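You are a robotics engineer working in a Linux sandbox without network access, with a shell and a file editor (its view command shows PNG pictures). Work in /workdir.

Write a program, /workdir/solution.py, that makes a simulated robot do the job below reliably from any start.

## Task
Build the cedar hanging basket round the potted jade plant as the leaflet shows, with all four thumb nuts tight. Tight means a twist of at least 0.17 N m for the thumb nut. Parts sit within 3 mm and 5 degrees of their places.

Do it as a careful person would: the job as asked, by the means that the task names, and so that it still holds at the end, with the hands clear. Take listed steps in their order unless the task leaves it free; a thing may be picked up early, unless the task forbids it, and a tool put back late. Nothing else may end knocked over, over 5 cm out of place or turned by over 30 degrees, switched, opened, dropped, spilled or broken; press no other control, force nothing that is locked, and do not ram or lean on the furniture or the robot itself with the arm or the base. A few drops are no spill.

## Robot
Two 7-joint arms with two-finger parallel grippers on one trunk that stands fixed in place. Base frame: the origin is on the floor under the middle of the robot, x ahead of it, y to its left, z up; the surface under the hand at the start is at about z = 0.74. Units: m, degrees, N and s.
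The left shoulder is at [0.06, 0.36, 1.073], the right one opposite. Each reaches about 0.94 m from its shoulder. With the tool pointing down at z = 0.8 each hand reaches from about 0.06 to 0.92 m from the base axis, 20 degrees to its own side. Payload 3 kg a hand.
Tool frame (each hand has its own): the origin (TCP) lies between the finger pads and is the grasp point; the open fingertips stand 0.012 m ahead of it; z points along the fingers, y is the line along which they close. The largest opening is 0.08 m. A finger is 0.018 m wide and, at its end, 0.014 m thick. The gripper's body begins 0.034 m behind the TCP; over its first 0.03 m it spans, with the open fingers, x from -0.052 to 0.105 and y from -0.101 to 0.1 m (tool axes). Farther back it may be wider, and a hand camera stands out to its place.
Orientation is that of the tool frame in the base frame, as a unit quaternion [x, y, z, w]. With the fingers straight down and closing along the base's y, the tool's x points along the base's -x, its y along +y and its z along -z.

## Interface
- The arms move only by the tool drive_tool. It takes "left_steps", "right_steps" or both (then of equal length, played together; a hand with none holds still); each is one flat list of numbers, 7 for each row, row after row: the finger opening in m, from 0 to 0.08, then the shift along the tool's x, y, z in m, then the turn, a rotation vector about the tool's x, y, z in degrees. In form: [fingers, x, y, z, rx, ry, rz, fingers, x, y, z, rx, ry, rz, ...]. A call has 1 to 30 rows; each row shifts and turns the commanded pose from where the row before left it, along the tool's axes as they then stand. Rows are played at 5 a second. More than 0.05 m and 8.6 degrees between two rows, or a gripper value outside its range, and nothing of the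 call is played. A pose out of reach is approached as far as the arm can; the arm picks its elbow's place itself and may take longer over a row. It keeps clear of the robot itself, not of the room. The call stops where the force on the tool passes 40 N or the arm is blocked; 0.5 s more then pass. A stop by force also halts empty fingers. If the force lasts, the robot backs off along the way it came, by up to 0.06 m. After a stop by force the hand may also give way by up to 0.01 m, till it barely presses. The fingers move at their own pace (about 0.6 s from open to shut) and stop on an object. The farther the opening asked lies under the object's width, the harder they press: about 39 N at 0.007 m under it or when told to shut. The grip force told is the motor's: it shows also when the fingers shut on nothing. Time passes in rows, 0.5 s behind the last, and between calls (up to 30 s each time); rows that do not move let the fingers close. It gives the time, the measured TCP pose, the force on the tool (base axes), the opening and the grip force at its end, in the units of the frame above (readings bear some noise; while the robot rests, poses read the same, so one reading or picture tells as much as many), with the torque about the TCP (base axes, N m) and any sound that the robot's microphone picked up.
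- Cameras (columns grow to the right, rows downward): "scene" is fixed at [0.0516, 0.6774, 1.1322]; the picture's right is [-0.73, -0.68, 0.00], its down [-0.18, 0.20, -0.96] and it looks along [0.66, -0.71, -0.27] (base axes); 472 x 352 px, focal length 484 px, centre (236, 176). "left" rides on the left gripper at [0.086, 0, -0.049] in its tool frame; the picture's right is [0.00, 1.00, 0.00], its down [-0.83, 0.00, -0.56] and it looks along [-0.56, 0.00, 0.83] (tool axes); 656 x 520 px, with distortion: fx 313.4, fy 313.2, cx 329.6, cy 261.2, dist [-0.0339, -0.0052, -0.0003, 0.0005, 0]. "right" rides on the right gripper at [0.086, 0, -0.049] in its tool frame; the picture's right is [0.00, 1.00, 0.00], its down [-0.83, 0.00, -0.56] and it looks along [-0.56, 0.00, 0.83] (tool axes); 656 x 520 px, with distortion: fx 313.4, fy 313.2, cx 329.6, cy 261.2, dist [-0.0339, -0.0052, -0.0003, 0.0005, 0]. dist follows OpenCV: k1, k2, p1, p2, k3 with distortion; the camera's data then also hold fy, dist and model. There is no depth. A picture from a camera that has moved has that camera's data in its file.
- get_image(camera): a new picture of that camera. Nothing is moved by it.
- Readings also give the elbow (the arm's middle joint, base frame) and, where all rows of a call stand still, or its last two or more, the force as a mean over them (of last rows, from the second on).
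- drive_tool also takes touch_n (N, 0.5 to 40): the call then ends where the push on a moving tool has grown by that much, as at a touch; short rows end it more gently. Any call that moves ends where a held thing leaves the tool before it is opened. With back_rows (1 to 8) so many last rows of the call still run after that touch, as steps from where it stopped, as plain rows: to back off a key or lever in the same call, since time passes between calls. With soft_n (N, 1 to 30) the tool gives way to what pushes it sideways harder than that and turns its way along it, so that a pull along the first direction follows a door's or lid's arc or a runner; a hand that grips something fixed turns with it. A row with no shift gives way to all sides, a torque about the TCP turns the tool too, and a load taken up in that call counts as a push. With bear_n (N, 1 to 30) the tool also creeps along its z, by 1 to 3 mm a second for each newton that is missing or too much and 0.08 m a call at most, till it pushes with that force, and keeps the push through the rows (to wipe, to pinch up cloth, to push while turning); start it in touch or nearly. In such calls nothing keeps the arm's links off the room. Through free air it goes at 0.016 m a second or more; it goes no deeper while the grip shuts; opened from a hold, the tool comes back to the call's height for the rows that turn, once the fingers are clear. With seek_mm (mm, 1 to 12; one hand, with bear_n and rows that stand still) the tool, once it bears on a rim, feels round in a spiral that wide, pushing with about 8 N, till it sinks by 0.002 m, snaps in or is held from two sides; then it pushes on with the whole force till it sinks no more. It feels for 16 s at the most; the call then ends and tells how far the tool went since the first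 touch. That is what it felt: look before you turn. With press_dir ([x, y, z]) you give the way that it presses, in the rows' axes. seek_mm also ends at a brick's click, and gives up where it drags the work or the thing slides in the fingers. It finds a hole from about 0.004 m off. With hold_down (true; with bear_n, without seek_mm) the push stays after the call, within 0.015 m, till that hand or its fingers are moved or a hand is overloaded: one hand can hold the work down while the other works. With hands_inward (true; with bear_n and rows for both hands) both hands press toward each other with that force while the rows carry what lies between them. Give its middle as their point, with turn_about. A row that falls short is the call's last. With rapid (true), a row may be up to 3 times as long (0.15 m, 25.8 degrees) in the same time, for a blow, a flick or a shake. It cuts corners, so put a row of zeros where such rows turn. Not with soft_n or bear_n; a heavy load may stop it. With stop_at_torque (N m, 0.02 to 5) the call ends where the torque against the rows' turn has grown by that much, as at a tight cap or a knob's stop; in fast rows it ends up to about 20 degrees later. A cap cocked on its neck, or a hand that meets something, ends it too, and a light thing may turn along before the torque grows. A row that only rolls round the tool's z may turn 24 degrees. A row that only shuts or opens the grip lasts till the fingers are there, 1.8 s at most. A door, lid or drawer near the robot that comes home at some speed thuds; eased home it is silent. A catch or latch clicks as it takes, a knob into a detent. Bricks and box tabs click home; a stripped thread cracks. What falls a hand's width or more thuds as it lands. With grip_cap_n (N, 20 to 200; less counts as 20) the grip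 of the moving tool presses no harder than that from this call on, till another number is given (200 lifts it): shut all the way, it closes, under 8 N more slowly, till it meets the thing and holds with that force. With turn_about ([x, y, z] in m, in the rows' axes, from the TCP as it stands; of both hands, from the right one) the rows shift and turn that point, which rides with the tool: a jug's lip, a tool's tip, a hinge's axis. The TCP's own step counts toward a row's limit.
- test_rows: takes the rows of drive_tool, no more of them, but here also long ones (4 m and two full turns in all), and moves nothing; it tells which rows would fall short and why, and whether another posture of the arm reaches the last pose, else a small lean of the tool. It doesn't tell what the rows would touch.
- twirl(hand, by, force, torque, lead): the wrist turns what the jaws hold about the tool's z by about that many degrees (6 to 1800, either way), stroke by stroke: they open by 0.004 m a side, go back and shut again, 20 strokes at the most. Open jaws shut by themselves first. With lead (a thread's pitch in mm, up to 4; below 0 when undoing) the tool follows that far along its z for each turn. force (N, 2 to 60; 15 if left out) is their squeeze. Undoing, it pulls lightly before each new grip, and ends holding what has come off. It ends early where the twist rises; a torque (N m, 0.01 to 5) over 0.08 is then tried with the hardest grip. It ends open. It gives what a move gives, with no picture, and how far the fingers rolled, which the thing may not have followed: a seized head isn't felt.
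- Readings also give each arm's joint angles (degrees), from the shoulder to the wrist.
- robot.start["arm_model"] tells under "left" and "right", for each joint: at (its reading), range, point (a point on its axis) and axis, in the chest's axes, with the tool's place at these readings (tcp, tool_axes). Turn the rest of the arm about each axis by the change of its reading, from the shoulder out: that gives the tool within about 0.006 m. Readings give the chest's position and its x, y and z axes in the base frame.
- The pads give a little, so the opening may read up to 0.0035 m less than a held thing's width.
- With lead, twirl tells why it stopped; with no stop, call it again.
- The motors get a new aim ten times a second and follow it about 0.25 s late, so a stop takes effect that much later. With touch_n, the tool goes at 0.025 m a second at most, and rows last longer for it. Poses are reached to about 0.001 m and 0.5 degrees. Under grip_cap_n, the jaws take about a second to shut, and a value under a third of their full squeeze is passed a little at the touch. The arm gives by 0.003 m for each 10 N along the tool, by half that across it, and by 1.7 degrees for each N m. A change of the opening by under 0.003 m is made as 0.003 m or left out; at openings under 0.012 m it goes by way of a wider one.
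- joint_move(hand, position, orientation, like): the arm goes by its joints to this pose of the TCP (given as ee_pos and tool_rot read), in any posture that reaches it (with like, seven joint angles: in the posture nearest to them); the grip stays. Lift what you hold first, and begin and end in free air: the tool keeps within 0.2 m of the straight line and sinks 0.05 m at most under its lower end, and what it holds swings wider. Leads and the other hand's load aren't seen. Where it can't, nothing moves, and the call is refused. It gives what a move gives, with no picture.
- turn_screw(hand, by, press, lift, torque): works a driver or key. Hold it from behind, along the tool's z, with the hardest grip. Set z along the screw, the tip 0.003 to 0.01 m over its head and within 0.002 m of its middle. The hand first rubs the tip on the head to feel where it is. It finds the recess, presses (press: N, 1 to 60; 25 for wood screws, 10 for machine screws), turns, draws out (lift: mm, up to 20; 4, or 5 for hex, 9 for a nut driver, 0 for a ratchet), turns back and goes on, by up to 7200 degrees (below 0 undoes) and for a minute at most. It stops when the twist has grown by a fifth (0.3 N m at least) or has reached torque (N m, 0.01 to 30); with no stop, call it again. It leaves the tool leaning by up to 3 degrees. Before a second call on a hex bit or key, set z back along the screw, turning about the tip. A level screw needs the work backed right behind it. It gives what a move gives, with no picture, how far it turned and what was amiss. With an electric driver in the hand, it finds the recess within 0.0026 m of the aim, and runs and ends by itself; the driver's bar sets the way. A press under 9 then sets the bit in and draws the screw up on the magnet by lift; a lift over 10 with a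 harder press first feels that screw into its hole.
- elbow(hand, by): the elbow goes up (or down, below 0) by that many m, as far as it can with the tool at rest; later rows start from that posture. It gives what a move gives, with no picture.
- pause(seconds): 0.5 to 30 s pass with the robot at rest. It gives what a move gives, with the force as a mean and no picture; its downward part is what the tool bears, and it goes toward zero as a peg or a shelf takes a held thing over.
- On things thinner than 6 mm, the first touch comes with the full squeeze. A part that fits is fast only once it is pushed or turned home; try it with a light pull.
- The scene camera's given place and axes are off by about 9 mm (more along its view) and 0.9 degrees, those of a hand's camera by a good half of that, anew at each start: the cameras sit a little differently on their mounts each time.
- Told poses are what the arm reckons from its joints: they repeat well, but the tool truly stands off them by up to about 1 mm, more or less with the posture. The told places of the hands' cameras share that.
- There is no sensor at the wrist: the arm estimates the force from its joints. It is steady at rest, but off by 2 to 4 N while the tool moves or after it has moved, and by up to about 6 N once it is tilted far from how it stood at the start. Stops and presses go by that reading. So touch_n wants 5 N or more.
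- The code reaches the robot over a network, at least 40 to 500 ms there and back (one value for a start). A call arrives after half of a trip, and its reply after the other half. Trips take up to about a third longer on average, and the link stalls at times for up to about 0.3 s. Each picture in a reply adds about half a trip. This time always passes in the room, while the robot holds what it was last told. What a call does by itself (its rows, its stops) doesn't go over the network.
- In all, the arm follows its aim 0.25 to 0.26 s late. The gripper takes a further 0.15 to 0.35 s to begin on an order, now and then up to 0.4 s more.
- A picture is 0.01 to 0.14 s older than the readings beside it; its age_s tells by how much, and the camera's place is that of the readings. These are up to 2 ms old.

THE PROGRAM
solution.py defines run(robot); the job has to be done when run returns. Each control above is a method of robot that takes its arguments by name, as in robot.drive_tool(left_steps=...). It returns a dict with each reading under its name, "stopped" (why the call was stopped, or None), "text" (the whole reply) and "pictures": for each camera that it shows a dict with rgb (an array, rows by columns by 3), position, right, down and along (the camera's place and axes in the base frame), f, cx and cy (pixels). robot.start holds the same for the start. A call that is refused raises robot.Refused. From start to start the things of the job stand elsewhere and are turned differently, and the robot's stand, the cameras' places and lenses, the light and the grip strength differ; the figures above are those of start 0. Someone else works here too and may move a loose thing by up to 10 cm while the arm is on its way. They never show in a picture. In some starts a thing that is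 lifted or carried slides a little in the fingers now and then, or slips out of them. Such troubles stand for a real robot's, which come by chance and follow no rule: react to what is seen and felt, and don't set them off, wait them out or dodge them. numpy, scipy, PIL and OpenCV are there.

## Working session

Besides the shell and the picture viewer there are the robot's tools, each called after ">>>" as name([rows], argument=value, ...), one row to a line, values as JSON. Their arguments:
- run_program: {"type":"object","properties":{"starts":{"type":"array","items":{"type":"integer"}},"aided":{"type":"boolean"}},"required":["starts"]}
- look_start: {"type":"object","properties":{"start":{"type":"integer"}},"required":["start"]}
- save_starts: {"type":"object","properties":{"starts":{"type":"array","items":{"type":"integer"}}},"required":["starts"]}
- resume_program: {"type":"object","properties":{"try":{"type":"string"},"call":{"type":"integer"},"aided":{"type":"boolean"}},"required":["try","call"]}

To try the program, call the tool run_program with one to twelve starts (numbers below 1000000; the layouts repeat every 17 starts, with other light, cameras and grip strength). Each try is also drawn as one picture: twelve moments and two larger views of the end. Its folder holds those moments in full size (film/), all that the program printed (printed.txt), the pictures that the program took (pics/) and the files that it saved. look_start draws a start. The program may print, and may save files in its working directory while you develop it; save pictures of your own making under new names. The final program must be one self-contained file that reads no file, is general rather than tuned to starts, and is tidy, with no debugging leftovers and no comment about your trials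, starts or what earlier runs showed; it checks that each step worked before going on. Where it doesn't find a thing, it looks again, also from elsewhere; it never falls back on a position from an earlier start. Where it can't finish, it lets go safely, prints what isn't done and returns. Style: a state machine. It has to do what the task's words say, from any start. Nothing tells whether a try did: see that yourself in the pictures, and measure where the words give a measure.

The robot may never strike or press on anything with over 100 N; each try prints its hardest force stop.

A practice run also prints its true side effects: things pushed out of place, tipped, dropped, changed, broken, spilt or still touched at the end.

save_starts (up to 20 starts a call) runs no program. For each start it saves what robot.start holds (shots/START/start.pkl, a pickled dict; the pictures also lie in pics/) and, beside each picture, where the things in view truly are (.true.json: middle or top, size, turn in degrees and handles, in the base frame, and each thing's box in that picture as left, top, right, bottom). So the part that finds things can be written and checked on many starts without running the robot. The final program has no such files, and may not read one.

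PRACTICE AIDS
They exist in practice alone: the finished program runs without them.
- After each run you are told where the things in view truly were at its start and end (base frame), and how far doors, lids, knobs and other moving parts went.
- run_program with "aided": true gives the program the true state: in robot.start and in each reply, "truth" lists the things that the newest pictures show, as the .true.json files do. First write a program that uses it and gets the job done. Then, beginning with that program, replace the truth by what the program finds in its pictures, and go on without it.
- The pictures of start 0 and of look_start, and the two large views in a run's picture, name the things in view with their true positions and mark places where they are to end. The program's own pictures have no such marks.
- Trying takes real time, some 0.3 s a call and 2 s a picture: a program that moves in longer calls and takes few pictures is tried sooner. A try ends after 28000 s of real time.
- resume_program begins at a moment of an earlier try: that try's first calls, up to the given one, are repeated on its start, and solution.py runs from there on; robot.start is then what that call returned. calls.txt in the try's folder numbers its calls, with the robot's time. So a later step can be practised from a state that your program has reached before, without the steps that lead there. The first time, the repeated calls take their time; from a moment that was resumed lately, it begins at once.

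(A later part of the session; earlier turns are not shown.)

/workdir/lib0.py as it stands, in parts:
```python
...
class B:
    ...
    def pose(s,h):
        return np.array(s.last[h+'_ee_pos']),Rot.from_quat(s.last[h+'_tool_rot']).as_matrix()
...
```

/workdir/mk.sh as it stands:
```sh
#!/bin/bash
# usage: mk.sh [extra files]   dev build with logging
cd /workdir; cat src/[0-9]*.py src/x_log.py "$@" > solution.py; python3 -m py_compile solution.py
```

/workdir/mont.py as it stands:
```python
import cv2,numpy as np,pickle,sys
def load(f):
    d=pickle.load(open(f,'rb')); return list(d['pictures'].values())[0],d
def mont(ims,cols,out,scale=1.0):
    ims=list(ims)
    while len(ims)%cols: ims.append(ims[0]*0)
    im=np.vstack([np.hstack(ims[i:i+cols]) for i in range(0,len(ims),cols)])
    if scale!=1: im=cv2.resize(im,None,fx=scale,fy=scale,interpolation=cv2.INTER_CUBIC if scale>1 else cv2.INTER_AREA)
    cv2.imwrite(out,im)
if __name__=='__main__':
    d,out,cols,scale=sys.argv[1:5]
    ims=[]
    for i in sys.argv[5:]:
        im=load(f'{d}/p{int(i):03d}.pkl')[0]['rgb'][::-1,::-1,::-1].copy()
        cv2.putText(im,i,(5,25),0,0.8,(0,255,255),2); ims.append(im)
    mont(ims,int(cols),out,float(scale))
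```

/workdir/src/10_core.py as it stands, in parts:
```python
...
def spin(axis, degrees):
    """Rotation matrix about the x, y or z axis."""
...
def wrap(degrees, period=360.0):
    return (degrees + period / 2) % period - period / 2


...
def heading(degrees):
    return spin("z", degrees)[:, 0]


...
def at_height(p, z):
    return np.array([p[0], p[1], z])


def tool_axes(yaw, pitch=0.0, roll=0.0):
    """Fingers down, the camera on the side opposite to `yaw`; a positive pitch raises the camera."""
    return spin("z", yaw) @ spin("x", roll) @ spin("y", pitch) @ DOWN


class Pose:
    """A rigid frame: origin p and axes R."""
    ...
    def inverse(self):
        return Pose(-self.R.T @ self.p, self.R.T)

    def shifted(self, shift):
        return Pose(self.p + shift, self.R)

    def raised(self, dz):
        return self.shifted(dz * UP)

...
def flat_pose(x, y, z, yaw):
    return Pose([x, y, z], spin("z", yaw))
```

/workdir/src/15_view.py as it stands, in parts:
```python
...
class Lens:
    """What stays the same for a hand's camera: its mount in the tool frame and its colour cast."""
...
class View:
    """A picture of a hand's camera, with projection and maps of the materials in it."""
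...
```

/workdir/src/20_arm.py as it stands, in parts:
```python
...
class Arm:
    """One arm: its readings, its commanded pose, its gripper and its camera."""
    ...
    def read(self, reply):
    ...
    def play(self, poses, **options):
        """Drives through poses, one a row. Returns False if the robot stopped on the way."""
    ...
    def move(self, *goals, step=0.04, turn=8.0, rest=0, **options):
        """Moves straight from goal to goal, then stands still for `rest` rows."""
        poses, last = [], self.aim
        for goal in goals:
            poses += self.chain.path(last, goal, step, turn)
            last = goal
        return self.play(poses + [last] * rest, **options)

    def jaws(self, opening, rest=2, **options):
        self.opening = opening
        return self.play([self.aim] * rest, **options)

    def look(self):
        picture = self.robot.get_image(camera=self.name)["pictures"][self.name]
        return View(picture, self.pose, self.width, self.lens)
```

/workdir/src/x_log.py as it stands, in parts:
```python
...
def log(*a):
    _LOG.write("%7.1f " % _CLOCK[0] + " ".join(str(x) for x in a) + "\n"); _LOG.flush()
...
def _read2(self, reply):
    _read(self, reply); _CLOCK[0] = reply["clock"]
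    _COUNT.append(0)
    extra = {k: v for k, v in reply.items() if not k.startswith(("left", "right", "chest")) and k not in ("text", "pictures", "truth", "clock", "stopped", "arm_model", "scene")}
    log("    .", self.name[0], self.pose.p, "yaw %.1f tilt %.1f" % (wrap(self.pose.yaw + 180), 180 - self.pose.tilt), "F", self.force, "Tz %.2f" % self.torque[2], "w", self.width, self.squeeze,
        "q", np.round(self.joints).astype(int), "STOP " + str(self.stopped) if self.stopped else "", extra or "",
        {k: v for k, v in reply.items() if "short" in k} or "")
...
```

```bash
cd /workdir && cat > src/x_exp.py <<'EOF'
def things(robot, cam="scene"):
    t = robot.get_image(camera=cam)["truth"]
    return t["things"] if isinstance(t, dict) else t
def show(robot, name, cam="scene"):
    for t in things(robot, cam):
        if name in t["name"]: log("TRUTH", t["name"], t["centre"], t["yaw"], t["tilt"])
def P(x, y, z, yaw=0, pitch=0): return Pose([x, y, z], tool_axes(yaw, pitch))
def run(robot):
    L, R = Arm(robot, "left"), Arm(robot, "right")
    L.move(P(0.36, 0.46, 1.15))
    for (x, y), (u, v) in (((0.582, -0.051), (0.40, -0.10)), ((0.525, -0.182), (0.40, -0.2))):
        R.opening = 0.05
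        R.move(P(x, y, 0.9), P(x, y, 0.77)); R.move(P(x, y, 0.7535), step=0.01, rest=1)
        R.jaws(0.0); R.move(P(x, y, 0.80), P(u, v, 0.80), P(u, v, 0.765)); R.move(P(u, v, 0.7535), step=0.005, rest=1); R.jaws(0.04)
        R.move(P(u, v, 0.9))
    # plant by trunk
    R.opening = 0.05
    R.move(P(0.5, -0.3, 1.0), P(0.654, -0.299, 1.0, 87 + 90 - 180), rest=3); R.look()
    R.move(P(0.654, -0.299, 1.0, -93), rest=3); R.look()
    show(robot, "plant")
    # floor by near rail
    c = np.array([0.718, -0.114, 0]) - 0.08 * heading(3)
    R.opening = 0.034
    g = P(c[0], c[1], 0.7655, 93, 20)
    R.move(g.raised(0.2), g.raised(0.11), rest=3); R.look()
    R.move(g.raised(0.03), step=0.02, touch_n=8); R.move(g, step=0.01, touch_n=8, rest=1)
    R.jaws(0.0); R.look()
    g2 = P(0.53, -0.125, 0.7665, 90, 20)
    R.move(g2, step=0.01, rest=2); R.jaws(0.034); R.move(g2.raised(0.15), rest=3); R.look()
    show(robot, "floor")
    R.move(P(0.45, -0.3, 1.1))
EOF
./mk.sh src/x_exp.py
```

```text
(no output)
```

>>> run_program(starts=[0], aided=true)

```text
start 0: the program ran to its end; ended at 57 s after 32 calls; force stops 2, the hardest at 52 N; side effects: none; picture: runs/009_start0/film.png
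truly, at the start (base frame, m): basket floor middle [0.718, -0.114, 0.793], turned 3.0 degrees; cedar slat middle [0.529, 0.09, 0.75], turned -86.0 degrees; cedar slat middle [0.611, 0.162, 0.75], turned -102.0 degrees; cedar slat middle [0.678, 0.122, 0.75], turned -91.0 degrees; cedar slat middle [0.718, 0.131, 0.75], turned -89.0 degrees; cedar slat middle [0.767, 0.15, 0.75], turned -83.0 degrees; cedar slat middle [0.818, 0.152, 0.75], turned -89.0 degrees; potted jade plant middle [0.654, -0.299, 0.818], turned -93.0 degrees; basket hanger middle [0.881, -0.422, 0.862], turned -178.0 degrees; thumb nut middle [0.456, 0.113, 0.748], turned 46.0 degrees; thumb nut middle [0.582, -0.051, 0.748], turned -173.0 degrees; thumb nut middle [0.525, -0.182, 0.748], turned 112.0 degrees; thumb nut middle [0.536, -0.289, 0.748], turned 25.0 degrees; young elephant ear middle [0.59, 0.461, 0.872], turned 0.0 degrees; young money tree middle [0.705, 0.46, 0.856], turned 0.0 degrees; nursery pack middle [0.705, 0.47, 0.777], turned -90.0 degrees
truly, at the end (base frame, m): basket floor middle [0.614, -0.124, 0.793], turned 0.0 degrees; cedar slat middle [0.529, 0.09, 0.75], turned -86.0 degrees; cedar slat middle [0.611, 0.162, 0.75], turned -102.0 degrees; cedar slat middle [0.678, 0.122, 0.75], turned -91.0 degrees; cedar slat middle [0.718, 0.131, 0.75], turned -89.0 degrees; cedar slat middle [0.767, 0.15, 0.75], turned -83.0 degrees; cedar slat middle [0.818, 0.152, 0.75], turned -89.0 degrees; potted jade plant middle [0.654, -0.299, 0.818], turned -93.0 degrees; basket hanger middle [0.881, -0.422, 0.862], turned -178.0 degrees; thumb nut middle [0.456, 0.113, 0.748], turned 46.0 degrees; thumb nut middle [0.5, -0.053, 0.748], turned -174.0 degrees; thumb nut middle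 [0.4, -0.201, 0.748], turned 112.0 degrees; thumb nut middle [0.536, -0.289, 0.748], turned 25.0 degrees; watering stake middle [0.585, 0.588, 0.808], turned -90.0 degrees; young elephant ear middle [0.59, 0.461, 0.872], turned 0.0 degrees; moss pole middle [0.645, 0.588, 0.857], turned -90.0 degrees
```

```bash
cd /workdir && cut -c1-330 runs/009_start0/log.txt; cat runs/009_start0/calls.txt | head -12 | cut -c1-300
```

```text
    0.0     . l [0.5404 0.2655 1.0271] yaw 0.0 tilt 0.0 F [0. 0. 0.] Tz 0.00 w 0.08 0.1 q [  6  -7   5 133   1  53  11]   
    0.0     . r [ 0.494  -0.1994  1.0656] yaw 0.0 tilt 0.0 F [0. 0. 0.] Tz 0.00 w 0.08 0.1 q [ 12 -14   8 135   2  59  18]   
    2.2     . l [0.3594 0.4595 1.1504] yaw 0.0 tilt 0.3 F [-0.1 -1.4 -0.7] Tz -0.14 w 0.08 0.1 q [ -5 -46 -10 147  -7  79 -11]   
    5.0     . r [ 0.5895 -0.0477  0.7996] yaw -0.0 tilt 2.6 F [-1.5  2.5  2.4] Tz 0.07 w 0.05 0.0 q [ 22  35   9 114 -11  29  38] STOP stopped in row 10 (right hand): the force on the tool passed its limit at 40 N (the readings are from after the stop); the commanded pose is now the measured one {'stops so far': '1, the hardest 
    6.3     . r [ 0.5928 -0.0465  0.7971] yaw -0.2 tilt 6.1 F [0.4 1.7 0.1] Tz -0.01 w 0.05 0.0 q [ 22  35   8 116 -12  24  39] STOP stopped in row 4 (right hand): the force on the tool passed its limit at 52 N (the readings are from after the stop); the commanded pose is now the measured one {'stops so far': '2, the hardest at 
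    7.9     . r [ 0.5926 -0.0467  0.7978] yaw -0.3 tilt 5.0 F [-2.3  1.   5.5] Tz -0.09 w 0.0 30.1 q [ 22  35   8 115 -12  26  39]  {'stops so far': '2, the hardest at 52 N'} 
    9.9     . r [ 0.3988 -0.1003  0.7696] yaw 0.1 tilt 1.3 F [-1.  -0.8  0.6] Tz 0.01 w 0.0 30.0 q [ 26  21   9 148 -12  13  46]  {'stops so far': '2, the hardest at 52 N'} 
   11.3     . r [ 0.3987 -0.1004  0.7578] yaw 0.1 tilt 1.4 F [-1.9  1.1 -0.2] Tz 0.09 w 0.0 30.1 q [ 27  23   8 147 -13  11  47]  {'stops so far': '2, the hardest at 52 N'} 
   12.8     . r [ 0.3987 -0.1005  0.7579] yaw 0.1 tilt 1.4 F [-1.8  1.1 -0.1] Tz 0.09 w 0.04 0.1 q [ 27  23   8 147 -13  11  47]  {'stops so far': '2, the hardest at 52 N'} 
   14.4     . r [ 0.4012 -0.1003  0.9044] yaw 0.1 tilt 1.2 F [-0.4  1.  -0.1] Tz 0.01 w 0.04 0.1 q [ 20  -3  17 150   2  34  35]  {'stops so far': '2, the hardest at 52 N'} 
   16.6     . r [ 0.5245 -0.1824  0.7725] yaw 0.1 tilt 1.2 F [-1.1  1.6  1.6] Tz -0.03 w 0.05 0.1 q [ 14  26   6 135  -7  20  26]  {'stops so far': '2, the hardest at 52 N'} 
   17.8     . r [ 0.5234 -0.1823  0.7557] yaw 0.1 tilt 1.2 F [-2.9  2.  -0.3] Tz 0.12 w 0.05 0.0 q [ 15  29   5 135  -8  18  26]  {'stops so far': '2, the hardest at 52 N'} 
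   19.4     . r [ 0.5234 -0.1823  0.7556] yaw 0.1 tilt 1.2 F [-2.9  1.9 -0.3] Tz 0.10 w 0.024 38.7 q [ 15  29   5 135  -8  18  26]  {'stops so far': '2, the hardest at 52 N'} 
   21.4     . r [ 0.3991 -0.2007  0.7702] yaw 0.1 tilt 1.2 F [-1.6  1.6 -0.1] Tz 0.00 w 0.024 39.1 q [ 18  17   5 157  -9   7  31]  {'stops so far': '2, the hardest at 52 N'} 
   22.8     . r [ 0.3991 -0.201   0.7587] yaw 0.1 tilt 1.2 F [-0.4  2.6 -0.3] Tz 0.04 w 0.024 38.7 q [ 19  19   4 157 -10   5  32]  {'stops so far': '2, the hardest at 52 N'} 
   24.0     . r [ 0.3991 -0.201   0.7588] yaw 0.1 tilt 1.2 F [-0.4  2.6  0.2] Tz 0.06 w 0.04 0.1 q [ 19  19   4 157 -10   5  32]  {'stops so far': '2, the hardest at 52 N'} 
   25.4     . r [ 0.4014 -0.1995  0.9044] yaw 0.1 tilt 1.2 F [-1.6  0.5 -0.2] Tz 0.02 w 0.04 0.0 q [ 14 -11  12 159   5  32  22]  {'stops so far': '2, the hardest at 52 N'} 
   28.4     . r [ 0.6578 -0.298   1.0001] yaw -3.0 tilt 1.3 F [-1.6 -0.5 -0.4] Tz 0.04 w 0.05 0.1 q [  5  14   1 111   0  56   9]  {'stops so far': '2, the hardest at 52 N'} 
   28.4   look 1 right
   32.2     . r [ 0.6586 -0.2978  1.    ] yaw -92.9 tilt 1.3 F [ 0.4  1.9 -0.8] Tz 0.01 w 0.05 0.0 q [ 13  14  -7 111   2  56  98]  {'stops so far': '2, the hardest at 52 N'} 
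   32.2   look 2 right
   32.2 TRUTH potted jade plant [0.654, -0.299, 0.818] -93.0 0
   39.2     . r [ 0.6395 -0.1169  0.8745] yaw 93.5 tilt 20.0 F [-1.6  1.8 -0.2] Tz -0.06 w 0.034 0.1 q [ 14  34  15 100 -30  60 -48]  {'stops so far': '2, the hardest at 52 N'} 
   39.2   look 3 right
   43.2     . r [ 0.6383 -0.1178  0.7954] yaw 93.5 tilt 20.0 F [-1.6  0.9  0.4] Tz -0.01 w 0.034 0.1 q [ 15  42  13  99 -33  54 -44]  {'stops so far': '2, the hardest at 52 N'} 
   45.0     . r [ 0.6374 -0.1176  0.7749] yaw 93.5 tilt 20.0 F [-0.2  0.3  0.5] Tz 0.04 w 0.034 0.7 q [ 16  44  12  99 -34  52 -43] STOP stopped in row 4 (right hand): the force on the tool changed by as much as was asked; the commanded pose now lies on the row's line, as far along as the tool got {'stops so far': '2, the hardes
   46.4     . r [ 0.6374 -0.1173  0.775 ] yaw 93.6 tilt 20.0 F [-1.7  1.7 -0.3] Tz -0.08 w 0.02 39.2 q [ 16  44  12  99 -34  52 -43]  {'stops so far': '2, the hardest at 52 N'} 
   46.4   look 4 right
   49.8     . r [ 0.5342 -0.1239  0.7743] yaw 89.9 tilt 19.9 F [ 9.1  0.  18.1] Tz -0.08 w 0.02 39.1 q [ 18  33  12 120 -37  43 -31]  {'stops so far': '2, the hardest at 52 N'} 
   51.6     . r [ 0.5342 -0.124   0.7742] yaw 90.1 tilt 20.0 F [-1.5 -1.  -1.1] Tz -0.07 w 0.034 0.1 q [ 18  33  12 120 -36  43 -31]  {'stops so far': '2, the hardest at 52 N'} 
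   53.6     . r [ 0.529  -0.1247  0.9157] yaw 90.0 tilt 20.4 F [-0.7  0.6 -0.1] Tz -0.09 w 0.034 0.0 q [ 15  15  17 123 -26  57 -41]  {'stops so far': '2, the hardest at 52 N'} 
   53.6   look 5 right
   53.6 TRUTH basket floor [0.614, -0.124, 0.793] 0.0 0
   56.9     . r [ 0.4491 -0.3001  1.0994] yaw -0.3 tilt 0.2 F [-2.7  1.6 -0.4] Tz 0.02 w 0.034 0.0 q [  0 -29   8 143   4  66   5]  {'stops so far': '2, the hardest at 52 N'} 
1 2.2 s drive_tool
2 5.0 s drive_tool
3 6.3 s drive_tool
4 7.9 s drive_tool
5 9.9 s drive_tool
6 11.3 s drive_tool
7 12.8 s drive_tool
8 14.4 s drive_tool
9 16.6 s drive_tool
10 17.8 s drive_tool
11 19.4 s drive_tool
12 21.4 s drive_tool
```

View /workdir/runs/009_start0/film.png

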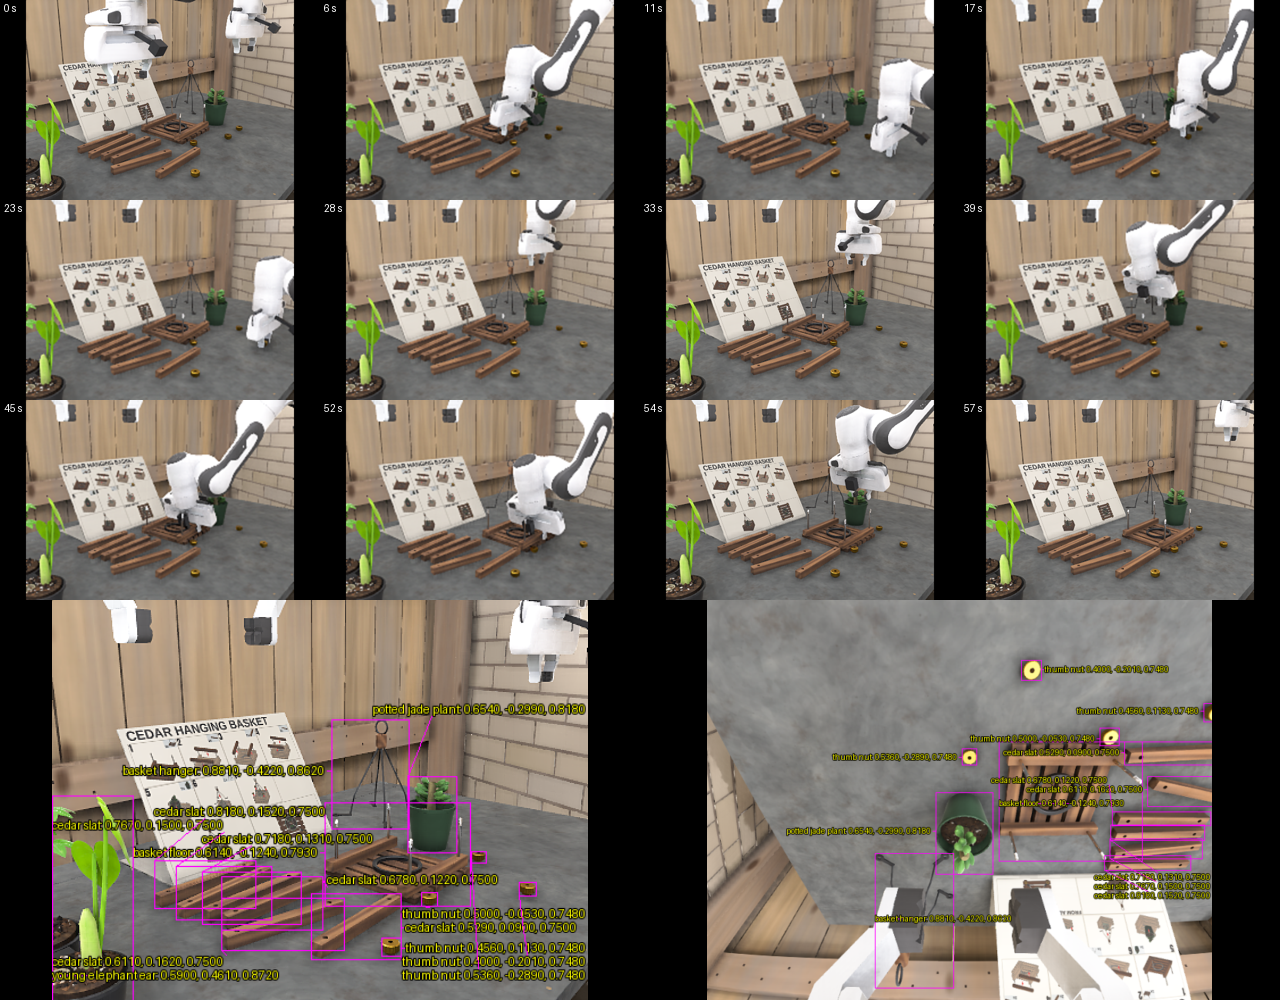

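```bash
cd /workdir
cat > src/x_util.py <<'EOF'
def things(robot, cam="scene"):
    t = robot.get_image(camera=cam)["truth"]
    return t["things"] if isinstance(t, dict) else t
def show(robot, name, cam="scene"):
    out = [t for t in things(robot, cam) if name in t["name"]]
    for t in out: log("TRUTH", t["name"], t["centre"], t["yaw"], t["tilt"])
    return out
def P(x, y, z, yaw=0, pitch=0): return Pose([x, y, z], tool_axes(yaw, pitch))
def sync(A):
    A.play([A.aim] * 2); A.aim = A.pose
EOF
cat > src/x_exp.py <<'EOF'
def run(robot):
    L, R = Arm(robot, "left"), Arm(robot, "right")
    L.move(P(0.36, 0.46, 1.15))
    R.opening = 0.02
    def probe(dx, dy, pitch, yaw):
        f = show(robot, "floor")[0]
        rod = flat_pose(*f["centre"][:2], 0.74, f["yaw"])([-0.08, 0.08, 0.107])
        p = rod - spin("z", yaw + 180) @ np.array([dx, dy, 0])
        R.move(P(p[0], p[1], 0.875, yaw, pitch), P(p[0], p[1], 0.835, yaw, pitch), rest=2)
        ok = R.move(P(p[0], p[1], 0.777, yaw, pitch), step=0.003, touch_n=5)
        q = R.pose.inverse()(rod)
        log("PROBE pitch %d dx %.3f dy %.3f -> height %.4f tool x %.4f y %.4f h %.4f" % (pitch, dx, dy, 0.847 - R.pose.p[2], q[0], q[1], -q[2]), "free" if ok else "")
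        R.move(Pose(at_height(R.aim.p, 0.875), R.aim.R)); sync(R)
    R.move(P(0.55, -0.04, 0.95))
    for pitch, xs in ((0, (0.03, 0.04, 0.05, 0.056, 0.062)), (20, (0.04, 0.06, 0.07, 0.08, 0.09, 0.10)), (30, (0.07, 0.08, 0.09, 0.10))):
        for x in xs: probe(-x, 0, pitch, -20)
    for y in (0.015, 0.022, 0.028): probe(-0.042, y, 0, -20)
    R.move(P(0.55, -0.04, 0.95, 160))
    for pitch, xs in ((0, (0.03, 0.05, 0.06, 0.07, 0.08, 0.09, 0.10, 0.11, 0.12)), (10, (0.06, 0.07, 0.08, 0.09)), (20, (0.05, 0.06, 0.07, 0.08, 0.09))):
        for x in xs: probe(x, 0, pitch, 160)
    R.move(P(0.45, -0.3, 1.1))
EOF
sed -i 's/k not in ("text", /k not in ("stops so far", "text", /' src/x_log.py
./mk.sh src/x_util.py src/x_exp.py
```

```text
(no output)
```

>>> run_program(starts=[0], aided=true)

```text
start 0: the program ran to its end; ended at 307 s after 184 calls; force stops 0; side effects: none; picture: runs/010_start0/film.png
truly, at the start (base frame, m): basket floor middle [0.718, -0.114, 0.793], turned 3.0 degrees; cedar slat middle [0.529, 0.09, 0.75], turned -86.0 degrees; cedar slat middle [0.611, 0.162, 0.75], turned -102.0 degrees; cedar slat middle [0.678, 0.122, 0.75], turned -91.0 degrees; cedar slat middle [0.718, 0.131, 0.75], turned -89.0 degrees; cedar slat middle [0.767, 0.15, 0.75], turned -83.0 degrees; cedar slat middle [0.818, 0.152, 0.75], turned -89.0 degrees; potted jade plant middle [0.654, -0.299, 0.818], turned -93.0 degrees; basket hanger middle [0.881, -0.422, 0.862], turned -178.0 degrees; thumb nut middle [0.456, 0.113, 0.748], turned 46.0 degrees; thumb nut middle [0.582, -0.051, 0.748], turned -173.0 degrees; thumb nut middle [0.525, -0.182, 0.748], turned 112.0 degrees; thumb nut middle [0.536, -0.289, 0.748], turned 25.0 degrees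; young elephant ear middle [0.59, 0.461, 0.872], turned 0.0 degrees; young money tree middle [0.705, 0.46, 0.856], turned 0.0 degrees; nursery pack middle [0.705, 0.47, 0.777], turned -90.0 degrees
truly, at the end (base frame, m): basket floor middle [0.722, -0.116, 0.793], turned 2.0 degrees; cedar slat middle [0.529, 0.09, 0.75], turned -86.0 degrees; cedar slat middle [0.611, 0.162, 0.75], turned -102.0 degrees; cedar slat middle [0.678, 0.122, 0.75], turned -91.0 degrees; cedar slat middle [0.718, 0.131, 0.75], turned -89.0 degrees; cedar slat middle [0.767, 0.15, 0.75], turned -83.0 degrees; cedar slat middle [0.818, 0.152, 0.75], turned -89.0 degrees; potted jade plant middle [0.654, -0.299, 0.818], turned -93.0 degrees; basket hanger middle [0.881, -0.422, 0.862], turned -178.0 degrees; thumb nut middle [0.456, 0.113, 0.748], turned 46.0 degrees; thumb nut middle [0.582, -0.051, 0.748], turned -173.0 degrees; thumb nut middle [0.525, -0.182, 0.748], turned 112.0 degrees; thumb nut middle [0.536, -0.289, 0.748], turned 25.0 degrees; watering stake middle [0.585, 0.588, 0.808], turned -90.0 degrees; young elephant ear middle [0.59, 0.461, 0.872], turned 0.0 degrees; moss pole middle [0.645, 0.588, 0.857], turned -90.0 degrees
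```

```bash
cd /workdir && grep -E "PROBE|TRUTH" runs/010_start0/log.txt | awk '/TRUTH/{t=$5 $6 $8; next}{print $0, t}' | cut -c9-
```

```text
PROBE pitch 0 dx -0.030 dy 0.000 -> height 0.0454 tool x -0.0300 y -0.0003 h 0.0453  [0.718,-0.114,3.0
PROBE pitch 0 dx -0.040 dy 0.000 -> height 0.0451 tool x -0.0399 y 0.0001 h 0.0452  [0.718,-0.114,3.0
PROBE pitch 0 dx -0.050 dy 0.000 -> height 0.0452 tool x -0.0501 y 0.0007 h 0.0453  [0.718,-0.114,3.0
PROBE pitch 0 dx -0.056 dy 0.000 -> height 0.0698 tool x -0.0563 y -0.0000 h 0.0695 free [0.718,-0.114,3.0
PROBE pitch 0 dx -0.062 dy 0.000 -> height 0.0699 tool x -0.0616 y -0.0007 h 0.0702 free [0.718,-0.114,3.0
PROBE pitch 20 dx -0.040 dy 0.000 -> height 0.0516 tool x -0.0199 y -0.0007 h 0.0621  [0.718,-0.114,3.0
PROBE pitch 20 dx -0.060 dy 0.000 -> height 0.0259 tool x -0.0474 y -0.0003 h 0.0447  [0.718,-0.115,3.0
PROBE pitch 20 dx -0.070 dy 0.000 -> height 0.0479 tool x -0.0497 y 0.0001 h 0.0687  [0.718,-0.115,3.0
PROBE pitch 20 dx -0.080 dy 0.000 -> height 0.0698 tool x -0.0508 y -0.0006 h 0.0931 free [0.722,-0.117,2.0
PROBE pitch 20 dx -0.090 dy 0.000 -> height 0.0691 tool x -0.0598 y 0.0001 h 0.0951 free [0.722,-0.117,2.0
PROBE pitch 20 dx -0.100 dy 0.000 -> height 0.0695 tool x -0.0700 y -0.0002 h 0.0992 free [0.722,-0.117,2.0
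PROBE pitch 30 dx -0.070 dy 0.000 -> height 0.0140 tool x -0.0538 y -0.0006 h 0.0469  [0.722,-0.117,2.0
PROBE pitch 30 dx -0.080 dy 0.000 -> height 0.0330 tool x -0.0537 y -0.0004 h 0.0686  [0.722,-0.117,2.0
PROBE pitch 30 dx -0.090 dy 0.000 -> height 0.0695 tool x -0.0427 y -0.0003 h 0.1051 free [0.722,-0.117,2.0
PROBE pitch 30 dx -0.100 dy 0.000 -> height 0.0696 tool x -0.0510 y -0.0001 h 0.1101 free [0.722,-0.117,2.0
PROBE pitch 0 dx -0.042 dy 0.015 -> height 0.0452 tool x -0.0419 y -0.0149 h 0.0452  [0.722,-0.117,2.0
PROBE pitch 0 dx -0.042 dy 0.022 -> height 0.0704 tool x -0.0413 y -0.0216 h 0.0705 free [0.722,-0.117,2.0
PROBE pitch 0 dx -0.042 dy 0.028 -> height 0.0704 tool x -0.0419 y -0.0278 h 0.0705 free [0.722,-0.117,2.0
PROBE pitch 0 dx 0.030 dy 0.000 -> height 0.0693 tool x 0.0304 y -0.0003 h 0.0693 free [0.722,-0.117,2.0
PROBE pitch 0 dx 0.050 dy 0.000 -> height 0.0702 tool x 0.0497 y 0.0004 h 0.0702 free [0.722,-0.117,2.0
PROBE pitch 0 dx 0.060 dy 0.000 -> height 0.0697 tool x 0.0595 y 0.0003 h 0.0697 free [0.722,-0.117,2.0
PROBE pitch 0 dx 0.070 dy 0.000 -> height 0.0702 tool x 0.0702 y 0.0005 h 0.0702 free [0.722,-0.117,2.0
PROBE pitch 0 dx 0.080 dy 0.000 -> height 0.0593 tool x 0.0794 y 0.0007 h 0.0590  [0.722,-0.117,2.0
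PROBE pitch 0 dx 0.090 dy 0.000 -> height 0.0522 tool x 0.0895 y 0.0007 h 0.0520  [0.722,-0.116,2.0
PROBE pitch 0 dx 0.100 dy 0.000 -> height 0.0547 tool x 0.1013 y 0.0006 h 0.0545  [0.722,-0.116,2.0
PROBE pitch 0 dx 0.110 dy 0.000 -> height 0.0675 tool x 0.1099 y -0.0006 h 0.0673  [0.722,-0.116,2.0
PROBE pitch 0 dx 0.120 dy 0.000 -> height 0.0701 tool x 0.1204 y 0.0009 h 0.0701 free [0.722,-0.116,2.0
PROBE pitch 10 dx 0.060 dy 0.000 -> height 0.0707 tool x 0.0703 y 0.0011 h 0.0596 free [0.722,-0.116,2.0
PROBE pitch 10 dx 0.070 dy 0.000 -> height 0.0708 tool x 0.0815 y 0.0002 h 0.0572 free [0.722,-0.116,2.0
PROBE pitch 10 dx 0.080 dy 0.000 -> height 0.0669 tool x 0.0908 y 0.0004 h 0.0517  [0.722,-0.116,2.0
PROBE pitch 10 dx 0.090 dy 0.000 -> height 0.0706 tool x 0.1016 y 0.0002 h 0.0535 free [0.722,-0.116,2.0
PROBE pitch 20 dx 0.050 dy 0.000 -> height 0.0696 tool x 0.0710 y -0.0005 h 0.0485 free [0.722,-0.116,2.0
PROBE pitch 20 dx 0.060 dy 0.000 -> height 0.0697 tool x 0.0806 y 0.0011 h 0.0445 free [0.722,-0.116,2.0
PROBE pitch 20 dx 0.070 dy 0.000 -> height 0.0687 tool x 0.0893 y -0.0001 h 0.0409 free [0.722,-0.116,2.0
PROBE pitch 20 dx 0.080 dy 0.000 -> height 0.0693 tool x 0.0991 y -0.0002 h 0.0381 free [0.722,-0.116,2.0
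PROBE pitch 20 dx 0.090 dy 0.000 -> height 0.0699 tool x 0.1081 y 0.0010 h 0.0344 free [0.722,-0.116,2.0
```

```bash
cd /workdir
cat > src/x_exp.py <<'EOF'
def run(robot):
    L, R = Arm(robot, "left"), Arm(robot, "right")
    L.move(P(0.36, 0.46, 1.15))
    R.opening = 0.04
    x, y = 0.525, -0.182
    R.move(P(x, y, 0.9), P(x, y, 0.77)); R.move(P(x, y, 0.7555), step=0.005, rest=2)
    R.jaws(0.0); R.move(P(x, y, 0.88), rest=3); R.look()
    rod = flat_pose(0.718, -0.114, 0.74, 3)([-0.08, 0.08, 0.107])
    R.move(P(rod[0], rod[1], 0.88), P(rod[0], rod[1], 0.868), rest=3); R.look()
    R.move(P(rod[0], rod[1], 0.855), step=0.002, touch_n=5); log(R.text[:300]); R.look(); show(robot, "nut")
    for i in range(6):
        r = robot.twirl(hand="right", by=(90, 270, 720, 1800, 1800, 1800)[i], lead=1.0, torque=0.25); R.read(r); log(R.text[:700])
        show(robot, "nut"); show(robot, "floor"); R.look()
EOF
./mk.sh src/x_util.py src/x_exp.py
```

```text
(no output)
```

>>> run_program(starts=[0], aided=true)

```text
start 0: the program ran to its end; ended at 30 s after 35 calls; force stops 0; side effects: hb base is still touched; picture: runs/011_start0/film.png
truly, at the start (base frame, m): basket floor middle [0.718, -0.114, 0.793], turned 3.0 degrees; cedar slat middle [0.529, 0.09, 0.75], turned -86.0 degrees; cedar slat middle [0.611, 0.162, 0.75], turned -102.0 degrees; cedar slat middle [0.678, 0.122, 0.75], turned -91.0 degrees; cedar slat middle [0.718, 0.131, 0.75], turned -89.0 degrees; cedar slat middle [0.767, 0.15, 0.75], turned -83.0 degrees; cedar slat middle [0.818, 0.152, 0.75], turned -89.0 degrees; potted jade plant middle [0.654, -0.299, 0.818], turned -93.0 degrees; basket hanger middle [0.881, -0.422, 0.862], turned -178.0 degrees; thumb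 nut middle [0.456, 0.113, 0.748], turned 46.0 degrees; thumb nut middle [0.582, -0.051, 0.748], turned -173.0 degrees; thumb nut middle [0.525, -0.182, 0.748], turned 112.0 degrees; thumb nut middle [0.536, -0.289, 0.748], turned 25.0 degrees; young elephant ear middle [0.59, 0.461, 0.872], turned 0.0 degrees; young money tree middle [0.705, 0.46, 0.856], turned 0.0 degrees; nursery pack middle [0.705, 0.47, 0.777], turned -90.0 degrees
truly, at the end (base frame, m): basket floor middle [0.718, -0.114, 0.793], turned 3.0 degrees; cedar slat middle [0.529, 0.09, 0.75], turned -86.0 degrees; cedar slat middle [0.611, 0.162, 0.75], turned -102.0 degrees; cedar slat middle [0.678, 0.122, 0.75], turned -91.0 degrees; cedar slat middle [0.718, 0.131, 0.75], turned -89.0 degrees; cedar slat middle [0.767, 0.15, 0.75], turned -83.0 degrees; cedar slat middle [0.818, 0.152, 0.75], turned -89.0 degrees; potted jade plant middle [0.654, -0.299, 0.818], turned -93.0 degrees; basket hanger middle [0.881, -0.422, 0.862], turned -178.0 degrees; thumb nut middle [0.456, 0.113, 0.748], turned 46.0 degrees; thumb nut middle [0.582, -0.051, 0.748], turned -173.0 degrees; thumb nut middle [0.524, -0.184, 0.753], turned 116.0 degrees; thumb nut middle [0.536, -0.289, 0.748], turned 25.0 degrees; leaflet middle [0.96, -0.014, 0.873], turned -89.0 degrees; watering stake middle [0.585, 0.588, 0.808], turned -90.0 degrees; young elephant ear middle [0.59, 0.461, 0.872], turned 0.0 degrees
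```

```bash
cd /workdir && grep -vE "TRUTH thumb nut \[0.(456|582|536)" runs/011_start0/log.txt | grep -E "^ +[0-9]" | cut -c1-420; tail -22 runs/011_start0/log.txt | cut -c1-250
```

```text
    0.0     . l [0.5404 0.2655 1.0271] yaw 0.0 tilt 0.0 F [0. 0. 0.] Tz 0.00 w 0.08 0.1 q [  6  -7   5 133   1  53  11]   
    0.0     . r [ 0.494  -0.1994  1.0656] yaw 0.0 tilt 0.0 F [0. 0. 0.] Tz 0.00 w 0.08 0.1 q [ 12 -14   8 135   2  59  18]   
    2.2     . l [0.3602 0.4597 1.1497] yaw 0.0 tilt 0.3 F [ 0.1 -0.7 -0.4] Tz -0.12 w 0.08 0.1 q [ -5 -46 -10 147  -7  79 -11]   
    4.6     . r [ 0.5244 -0.182   0.77  ] yaw 0.1 tilt 0.1 F [-2.   1.4 -0.2] Tz 0.07 w 0.04 0.2 q [ 14  27   5 136  -8  18  27]   
    6.2     . r [ 0.5245 -0.1821  0.7554] yaw 0.0 tilt 0.0 F [0.  1.7 1.1] Tz 0.03 w 0.04 0.1 q [ 15  29   5 135  -8  16  27]   
    7.6     . r [ 0.5244 -0.182   0.7553] yaw 0.0 tilt 0.0 F [-0.1  1.9  1.3] Tz 0.03 w 0.024 38.8 q [ 15  29   5 135  -8  16  27]   
    9.0     . r [ 0.5242 -0.1821  0.8798] yaw 0.0 tilt 0.0 F [-0.1  2.   0.2] Tz 0.02 w 0.0 30.2 q [ 12  10   9 138  -3  32  23] STOP stopped in row 5 (right hand): the held thing left the tool; the commanded pose is now the measured one {'stopped in row 5 (right hand)': 'the held thing left the tool; the commanded pose is now the measured one'} 
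    9.0   look 1 right
   11.6     . r [ 0.6336 -0.0378  0.8682] yaw 0.0 tilt 0.0 F [-2.6  0.2  1.1] Tz 0.09 w 0.0 29.9 q [ 21  34   9 102  -7  45  34]   
   11.6   look 2 right
   13.9     . r [ 0.6333 -0.0379  0.8592] yaw 0.0 tilt 0.0 F [0.9 1.4 1.2] Tz 0.09 w 0.0 30.4 q [ 21  35   9 102  -7  44  34] STOP stopped in row 7 (right hand): the force on the tool changed by as much as was asked; the commanded pose now lies on the row's line, as far along as the tool got {'stopped in row 7 (right hand)': "the force on the tool changed by as much as was asked; the commanded pose now lies on the ro
   13.9 clock: 13.9
   13.9   look 3 right
   13.9 TRUTH thumb nut [0.524, -0.184, 0.753] 116.0 67
   16.3     . r [ 0.6333 -0.0379  0.8592] yaw 0.0 tilt 0.0 F [1.  1.4 1. ] Tz 0.09 w 0.0 30.0 q [ 21  35   9 102  -7  44  34] STOP the jaws are shut, and hold nothing {'fingers rolled': 0.0, 'strokes': 0} 
   16.3 clock: 16.3
   16.3 TRUTH thumb nut [0.524, -0.184, 0.753] 116.0 67
   16.3 TRUTH basket floor [0.718, -0.114, 0.793] 3.0 0
   16.3   look 4 right
   18.9     . r [ 0.6333 -0.0379  0.8592] yaw 0.0 tilt 0.0 F [1.  1.3 1. ] Tz 0.09 w 0.0 30.3 q [ 21  35   9 102  -7  44  34] STOP the jaws are shut, and hold nothing {'fingers rolled': 0.0, 'strokes': 0} 
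   18.9 clock: 18.9
   18.9 TRUTH thumb nut [0.524, -0.184, 0.753] 116.0 67
   18.9 TRUTH basket floor [0.718, -0.114, 0.793] 3.0 0
   18.9   look 5 right
   21.4     . r [ 0.6333 -0.0379  0.8592] yaw 0.0 tilt 0.0 F [1.  1.4 1.1] Tz 0.09 w 0.0 30.4 q [ 21  35   9 102  -7  44  34] STOP the jaws are shut, and hold nothing {'fingers rolled': 0.0, 'strokes': 0} 
   21.4 clock: 21.4
   21.4 TRUTH thumb nut [0.524, -0.184, 0.753] 116.0 67
   21.4 TRUTH basket floor [0.718, -0.114, 0.793] 3.0 0
   21.4   look 6 right
   24.0     . r [ 0.6333 -0.0379  0.8592] yaw 0.0 tilt 0.0 F [0.9 1.4 1. ] Tz 0.10 w 0.0 30.2 q [ 21  35   9 102  -7  44  34] STOP the jaws are shut, and hold nothing {'fingers rolled': 0.0, 'strokes': 0} 
   24.0 clock: 24.0
   24.0 TRUTH thumb nut [0.524, -0.184, 0.753] 116.0 67
   24.0 TRUTH basket floor [0.718, -0.114, 0.793] 3.0 0
   24.0   look 7 right
   26.6     . r [ 0.6333 -0.0379  0.8592] yaw 0.0 tilt 0.0 F [0.8 1.4 1.1] Tz 0.09 w 0.0 30.6 q [ 21  35   9 102  -7  44  34] STOP the jaws are shut, and hold nothing {'fingers rolled': 0.0, 'strokes': 0} 
   26.6 clock: 26.6
   26.6 TRUTH thumb nut [0.524, -0.184, 0.753] 116.0 67
   26.6 TRUTH basket floor [0.718, -0.114, 0.793] 3.0 0
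   26.6   look 8 right
   29.1     . r [ 0.6333 -0.0379  0.8592] yaw 0.0 tilt 0.0 F [0.9 1.4 1. ] Tz 0.09 w 0.0 30.0 q [ 21  35   9 102  -7  44  34] STOP the jaws are shut, and hold nothing {'fingers rolled': 0.0, 'strokes': 0} 
   29.1 clock: 29.1
   29.1 TRUTH thumb nut [0.524, -0.184, 0.753] 116.0 67
   29.1 TRUTH basket floor [0.718, -0.114, 0.793] 3.0 0
   29.1   look 9 right
left_mean force: [0.4, -0.13, -1.18]
left_torque: [-0.19, -0.05, 0.01]
left_grip_width: 0.08
left_gripper_force: 0.1
left_joint angles: [-5.0, -45.8, -10.2, 146.6, -7.4, 78.8, -10.7]
left_elbow: [-0.1099, 0.3598, 1.352]
right_ee_pos: [0.6333, -0.0379, 0.8592]
right_tool_rot: [0.0, 1.0, 0.0, 0.0]
right_contact_force: [0.9, 1.4, 1.0]
right_mean force: [0.85, 1.39, 1.02]
right_torque: [-0.09, 0.02, 0.09]
right_grip_width: 0.0
right_gripper_force: 30.0
right_joint angles: [21.1, 34.6, 9.0, 102.2, -7.4, 43.8, 33.9]
right_elbow: [0.2851, -0.2589, 1.287]
chest position: [0.000
   29.1 TRUTH thumb nut [0.456, 0.113, 0.748] 46.0 0
   29.1 TRUTH thumb nut [0.582, -0.051, 0.748] -173.0 0
   29.1 TRUTH thumb nut [0.524, -0.184, 0.753] 116.0 67
   29.1 TRUTH thumb nut [0.536, -0.289, 0.748] 25.0 0
   29.1 TRUTH basket floor [0.718, -0.114, 0.793] 3.0 0
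   29.1   look 9 right
```

```bash
cd /workdir && cat > dev.py <<'EOF'
import sys, glob, pickle, json, os, re
import numpy as np, cv2
exec("".join(open(f).read() for f in sorted(glob.glob("/workdir/src/[0-9]*.py"))))
np.set_printoptions(precision=4, suppress=True, linewidth=200)
from mont import mont
def log(*a): pass
def load_view(f, lenses=None):
    d = pickle.load(open(f, "rb")); pic = dict(d["picture"]); pic["rgb"] = cv2.imdecode(pic["rgb"], 1)
    lens = None if lenses is None else lenses.get(d["hand"])
    if lens is None:
        lens = Lens.__new__(Lens); lens.mount = Pose(d["lens"][0], d["lens"][1]); lens.told_axes = d["lens"][2]; lens.balance = d["lens"][3]
        if lenses is not None: lenses[d["hand"]] = lens
    v = View(pic, Pose(d["p"], d["R"]), d["width"], lens); v.hand = d["hand"]; v.truth = d["truth"]; v.clock = d["clock"]; v.number = int(f[-7:-4])
    return v
def rundir(n, start=None):
    return sorted(glob.glob("/workdir/runs/%03d_start%s" % (n, "*" if start is None else start)))[0]
def load_run(d, numbers=None, share=True):
    lenses = {} if share else None
    fs = sorted(glob.glob(d + "/v[0-9]*.pkl")) if numbers is None else [d + "/v%03d.pkl" % i for i in numbers]
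    return [load_view(f, lenses) for f in fs]
def upright(v, label=True):
    im = v.rgb[::-1, ::-1, ::-1].copy()
    if label: cv2.putText(im, str(v.number), (5, 25), 0, 0.8, (0, 255, 255), 2)
    return im
if __name__ == "__main__":
    d, cols, scale = sys.argv[1:4]
    d = d if "/" in d else glob.glob("/workdir/runs/%s*" % d)[0]
    mont([upright(v) for v in load_run(d, [int(i) for i in sys.argv[4:]])], int(cols), "/workdir/v/m.png", float(scale))
EOF
python3 dev.py 011 2 1 1 2; python3 - <<'EOF'
import cv2,pickle,numpy as np
a=cv2.imread('/workdir/v/m.png')
p=list(pickle.load(open('/workdir/runs/004_start0/p012.pkl','rb'))['pictures'].values())[0]['rgb'][::-1,::-1,::-1]
cv2.imwrite('/workdir/v/m.png',np.hstack([a[:,:656],p]))
EOF
```

```text
(no output)
```

View /workdir/v/m.png

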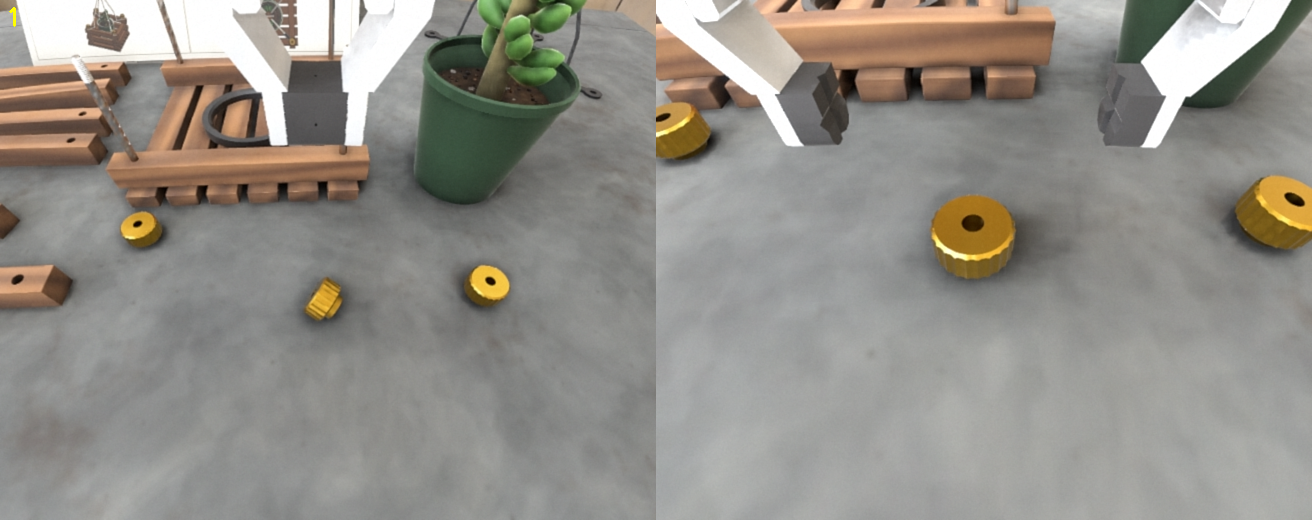

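```bash
cd /workdir
cat > src/x_exp.py <<'EOF'
def run(robot):
    L, R = Arm(robot, "left"), Arm(robot, "right")
    R.move(P(0.36, -0.46, 1.15))
    L.move(P(0.45, 0.1, 1.1))
    ev = []
    s = min((t for t in things(robot, "left") if "slat" in t["name"]), key=lambda t: t["centre"][0])
    for i in range(10):
        x, y, _ = s["centre"]; yaw = wrap(s["yaw"], 180)
        if s["tilt"] > 5: ev.append("tilt %s" % s["tilt"])
        L.opening = 0.035
        g = P(x, y, 0.7555, yaw, 15)
        L.move(g.raised(0.15), g.raised(0.02)); L.move(g, step=0.01, rest=1); L.jaws(0.0)
        ok = L.move(g.raised(0.12), g.raised(0.12).shifted([-0.05, 0.05, 0]), g.raised(0.12), g.raised(0.03))
        t = min((t for t in things(robot, "left") if "slat" in t["name"]), key=lambda t: np.hypot(t["centre"][0] - x, t["centre"][1] - y))
        d = np.array(t["centre"]) - L.pose.p + [0, 0, 0.0055]
        if not ok or abs(d).max() > 0.0018 or t["tilt"] > 0:
            ev.append("#%d %s z%.3f d%s yaw%.0f tilt%s" % (i, "LOST" if not ok else "slide", L.pose.p[2], np.round(d * 1000), wrap(t["yaw"] - yaw, 180), t["tilt"])); L.look()
        if ok: L.move(g.raised(0.0005), step=0.01, touch_n=10)
        L.jaws(0.035); L.move(g.raised(0.15)); sync(L)
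        s = min((t for t in things(robot, "left") if "slat" in t["name"]), key=lambda t: np.hypot(t["centre"][0] - x, t["centre"][1] - y))
    log("EVENTS", ev)
EOF
./mk.sh src/x_util.py src/x_exp.py
```

```text
(no output)
```

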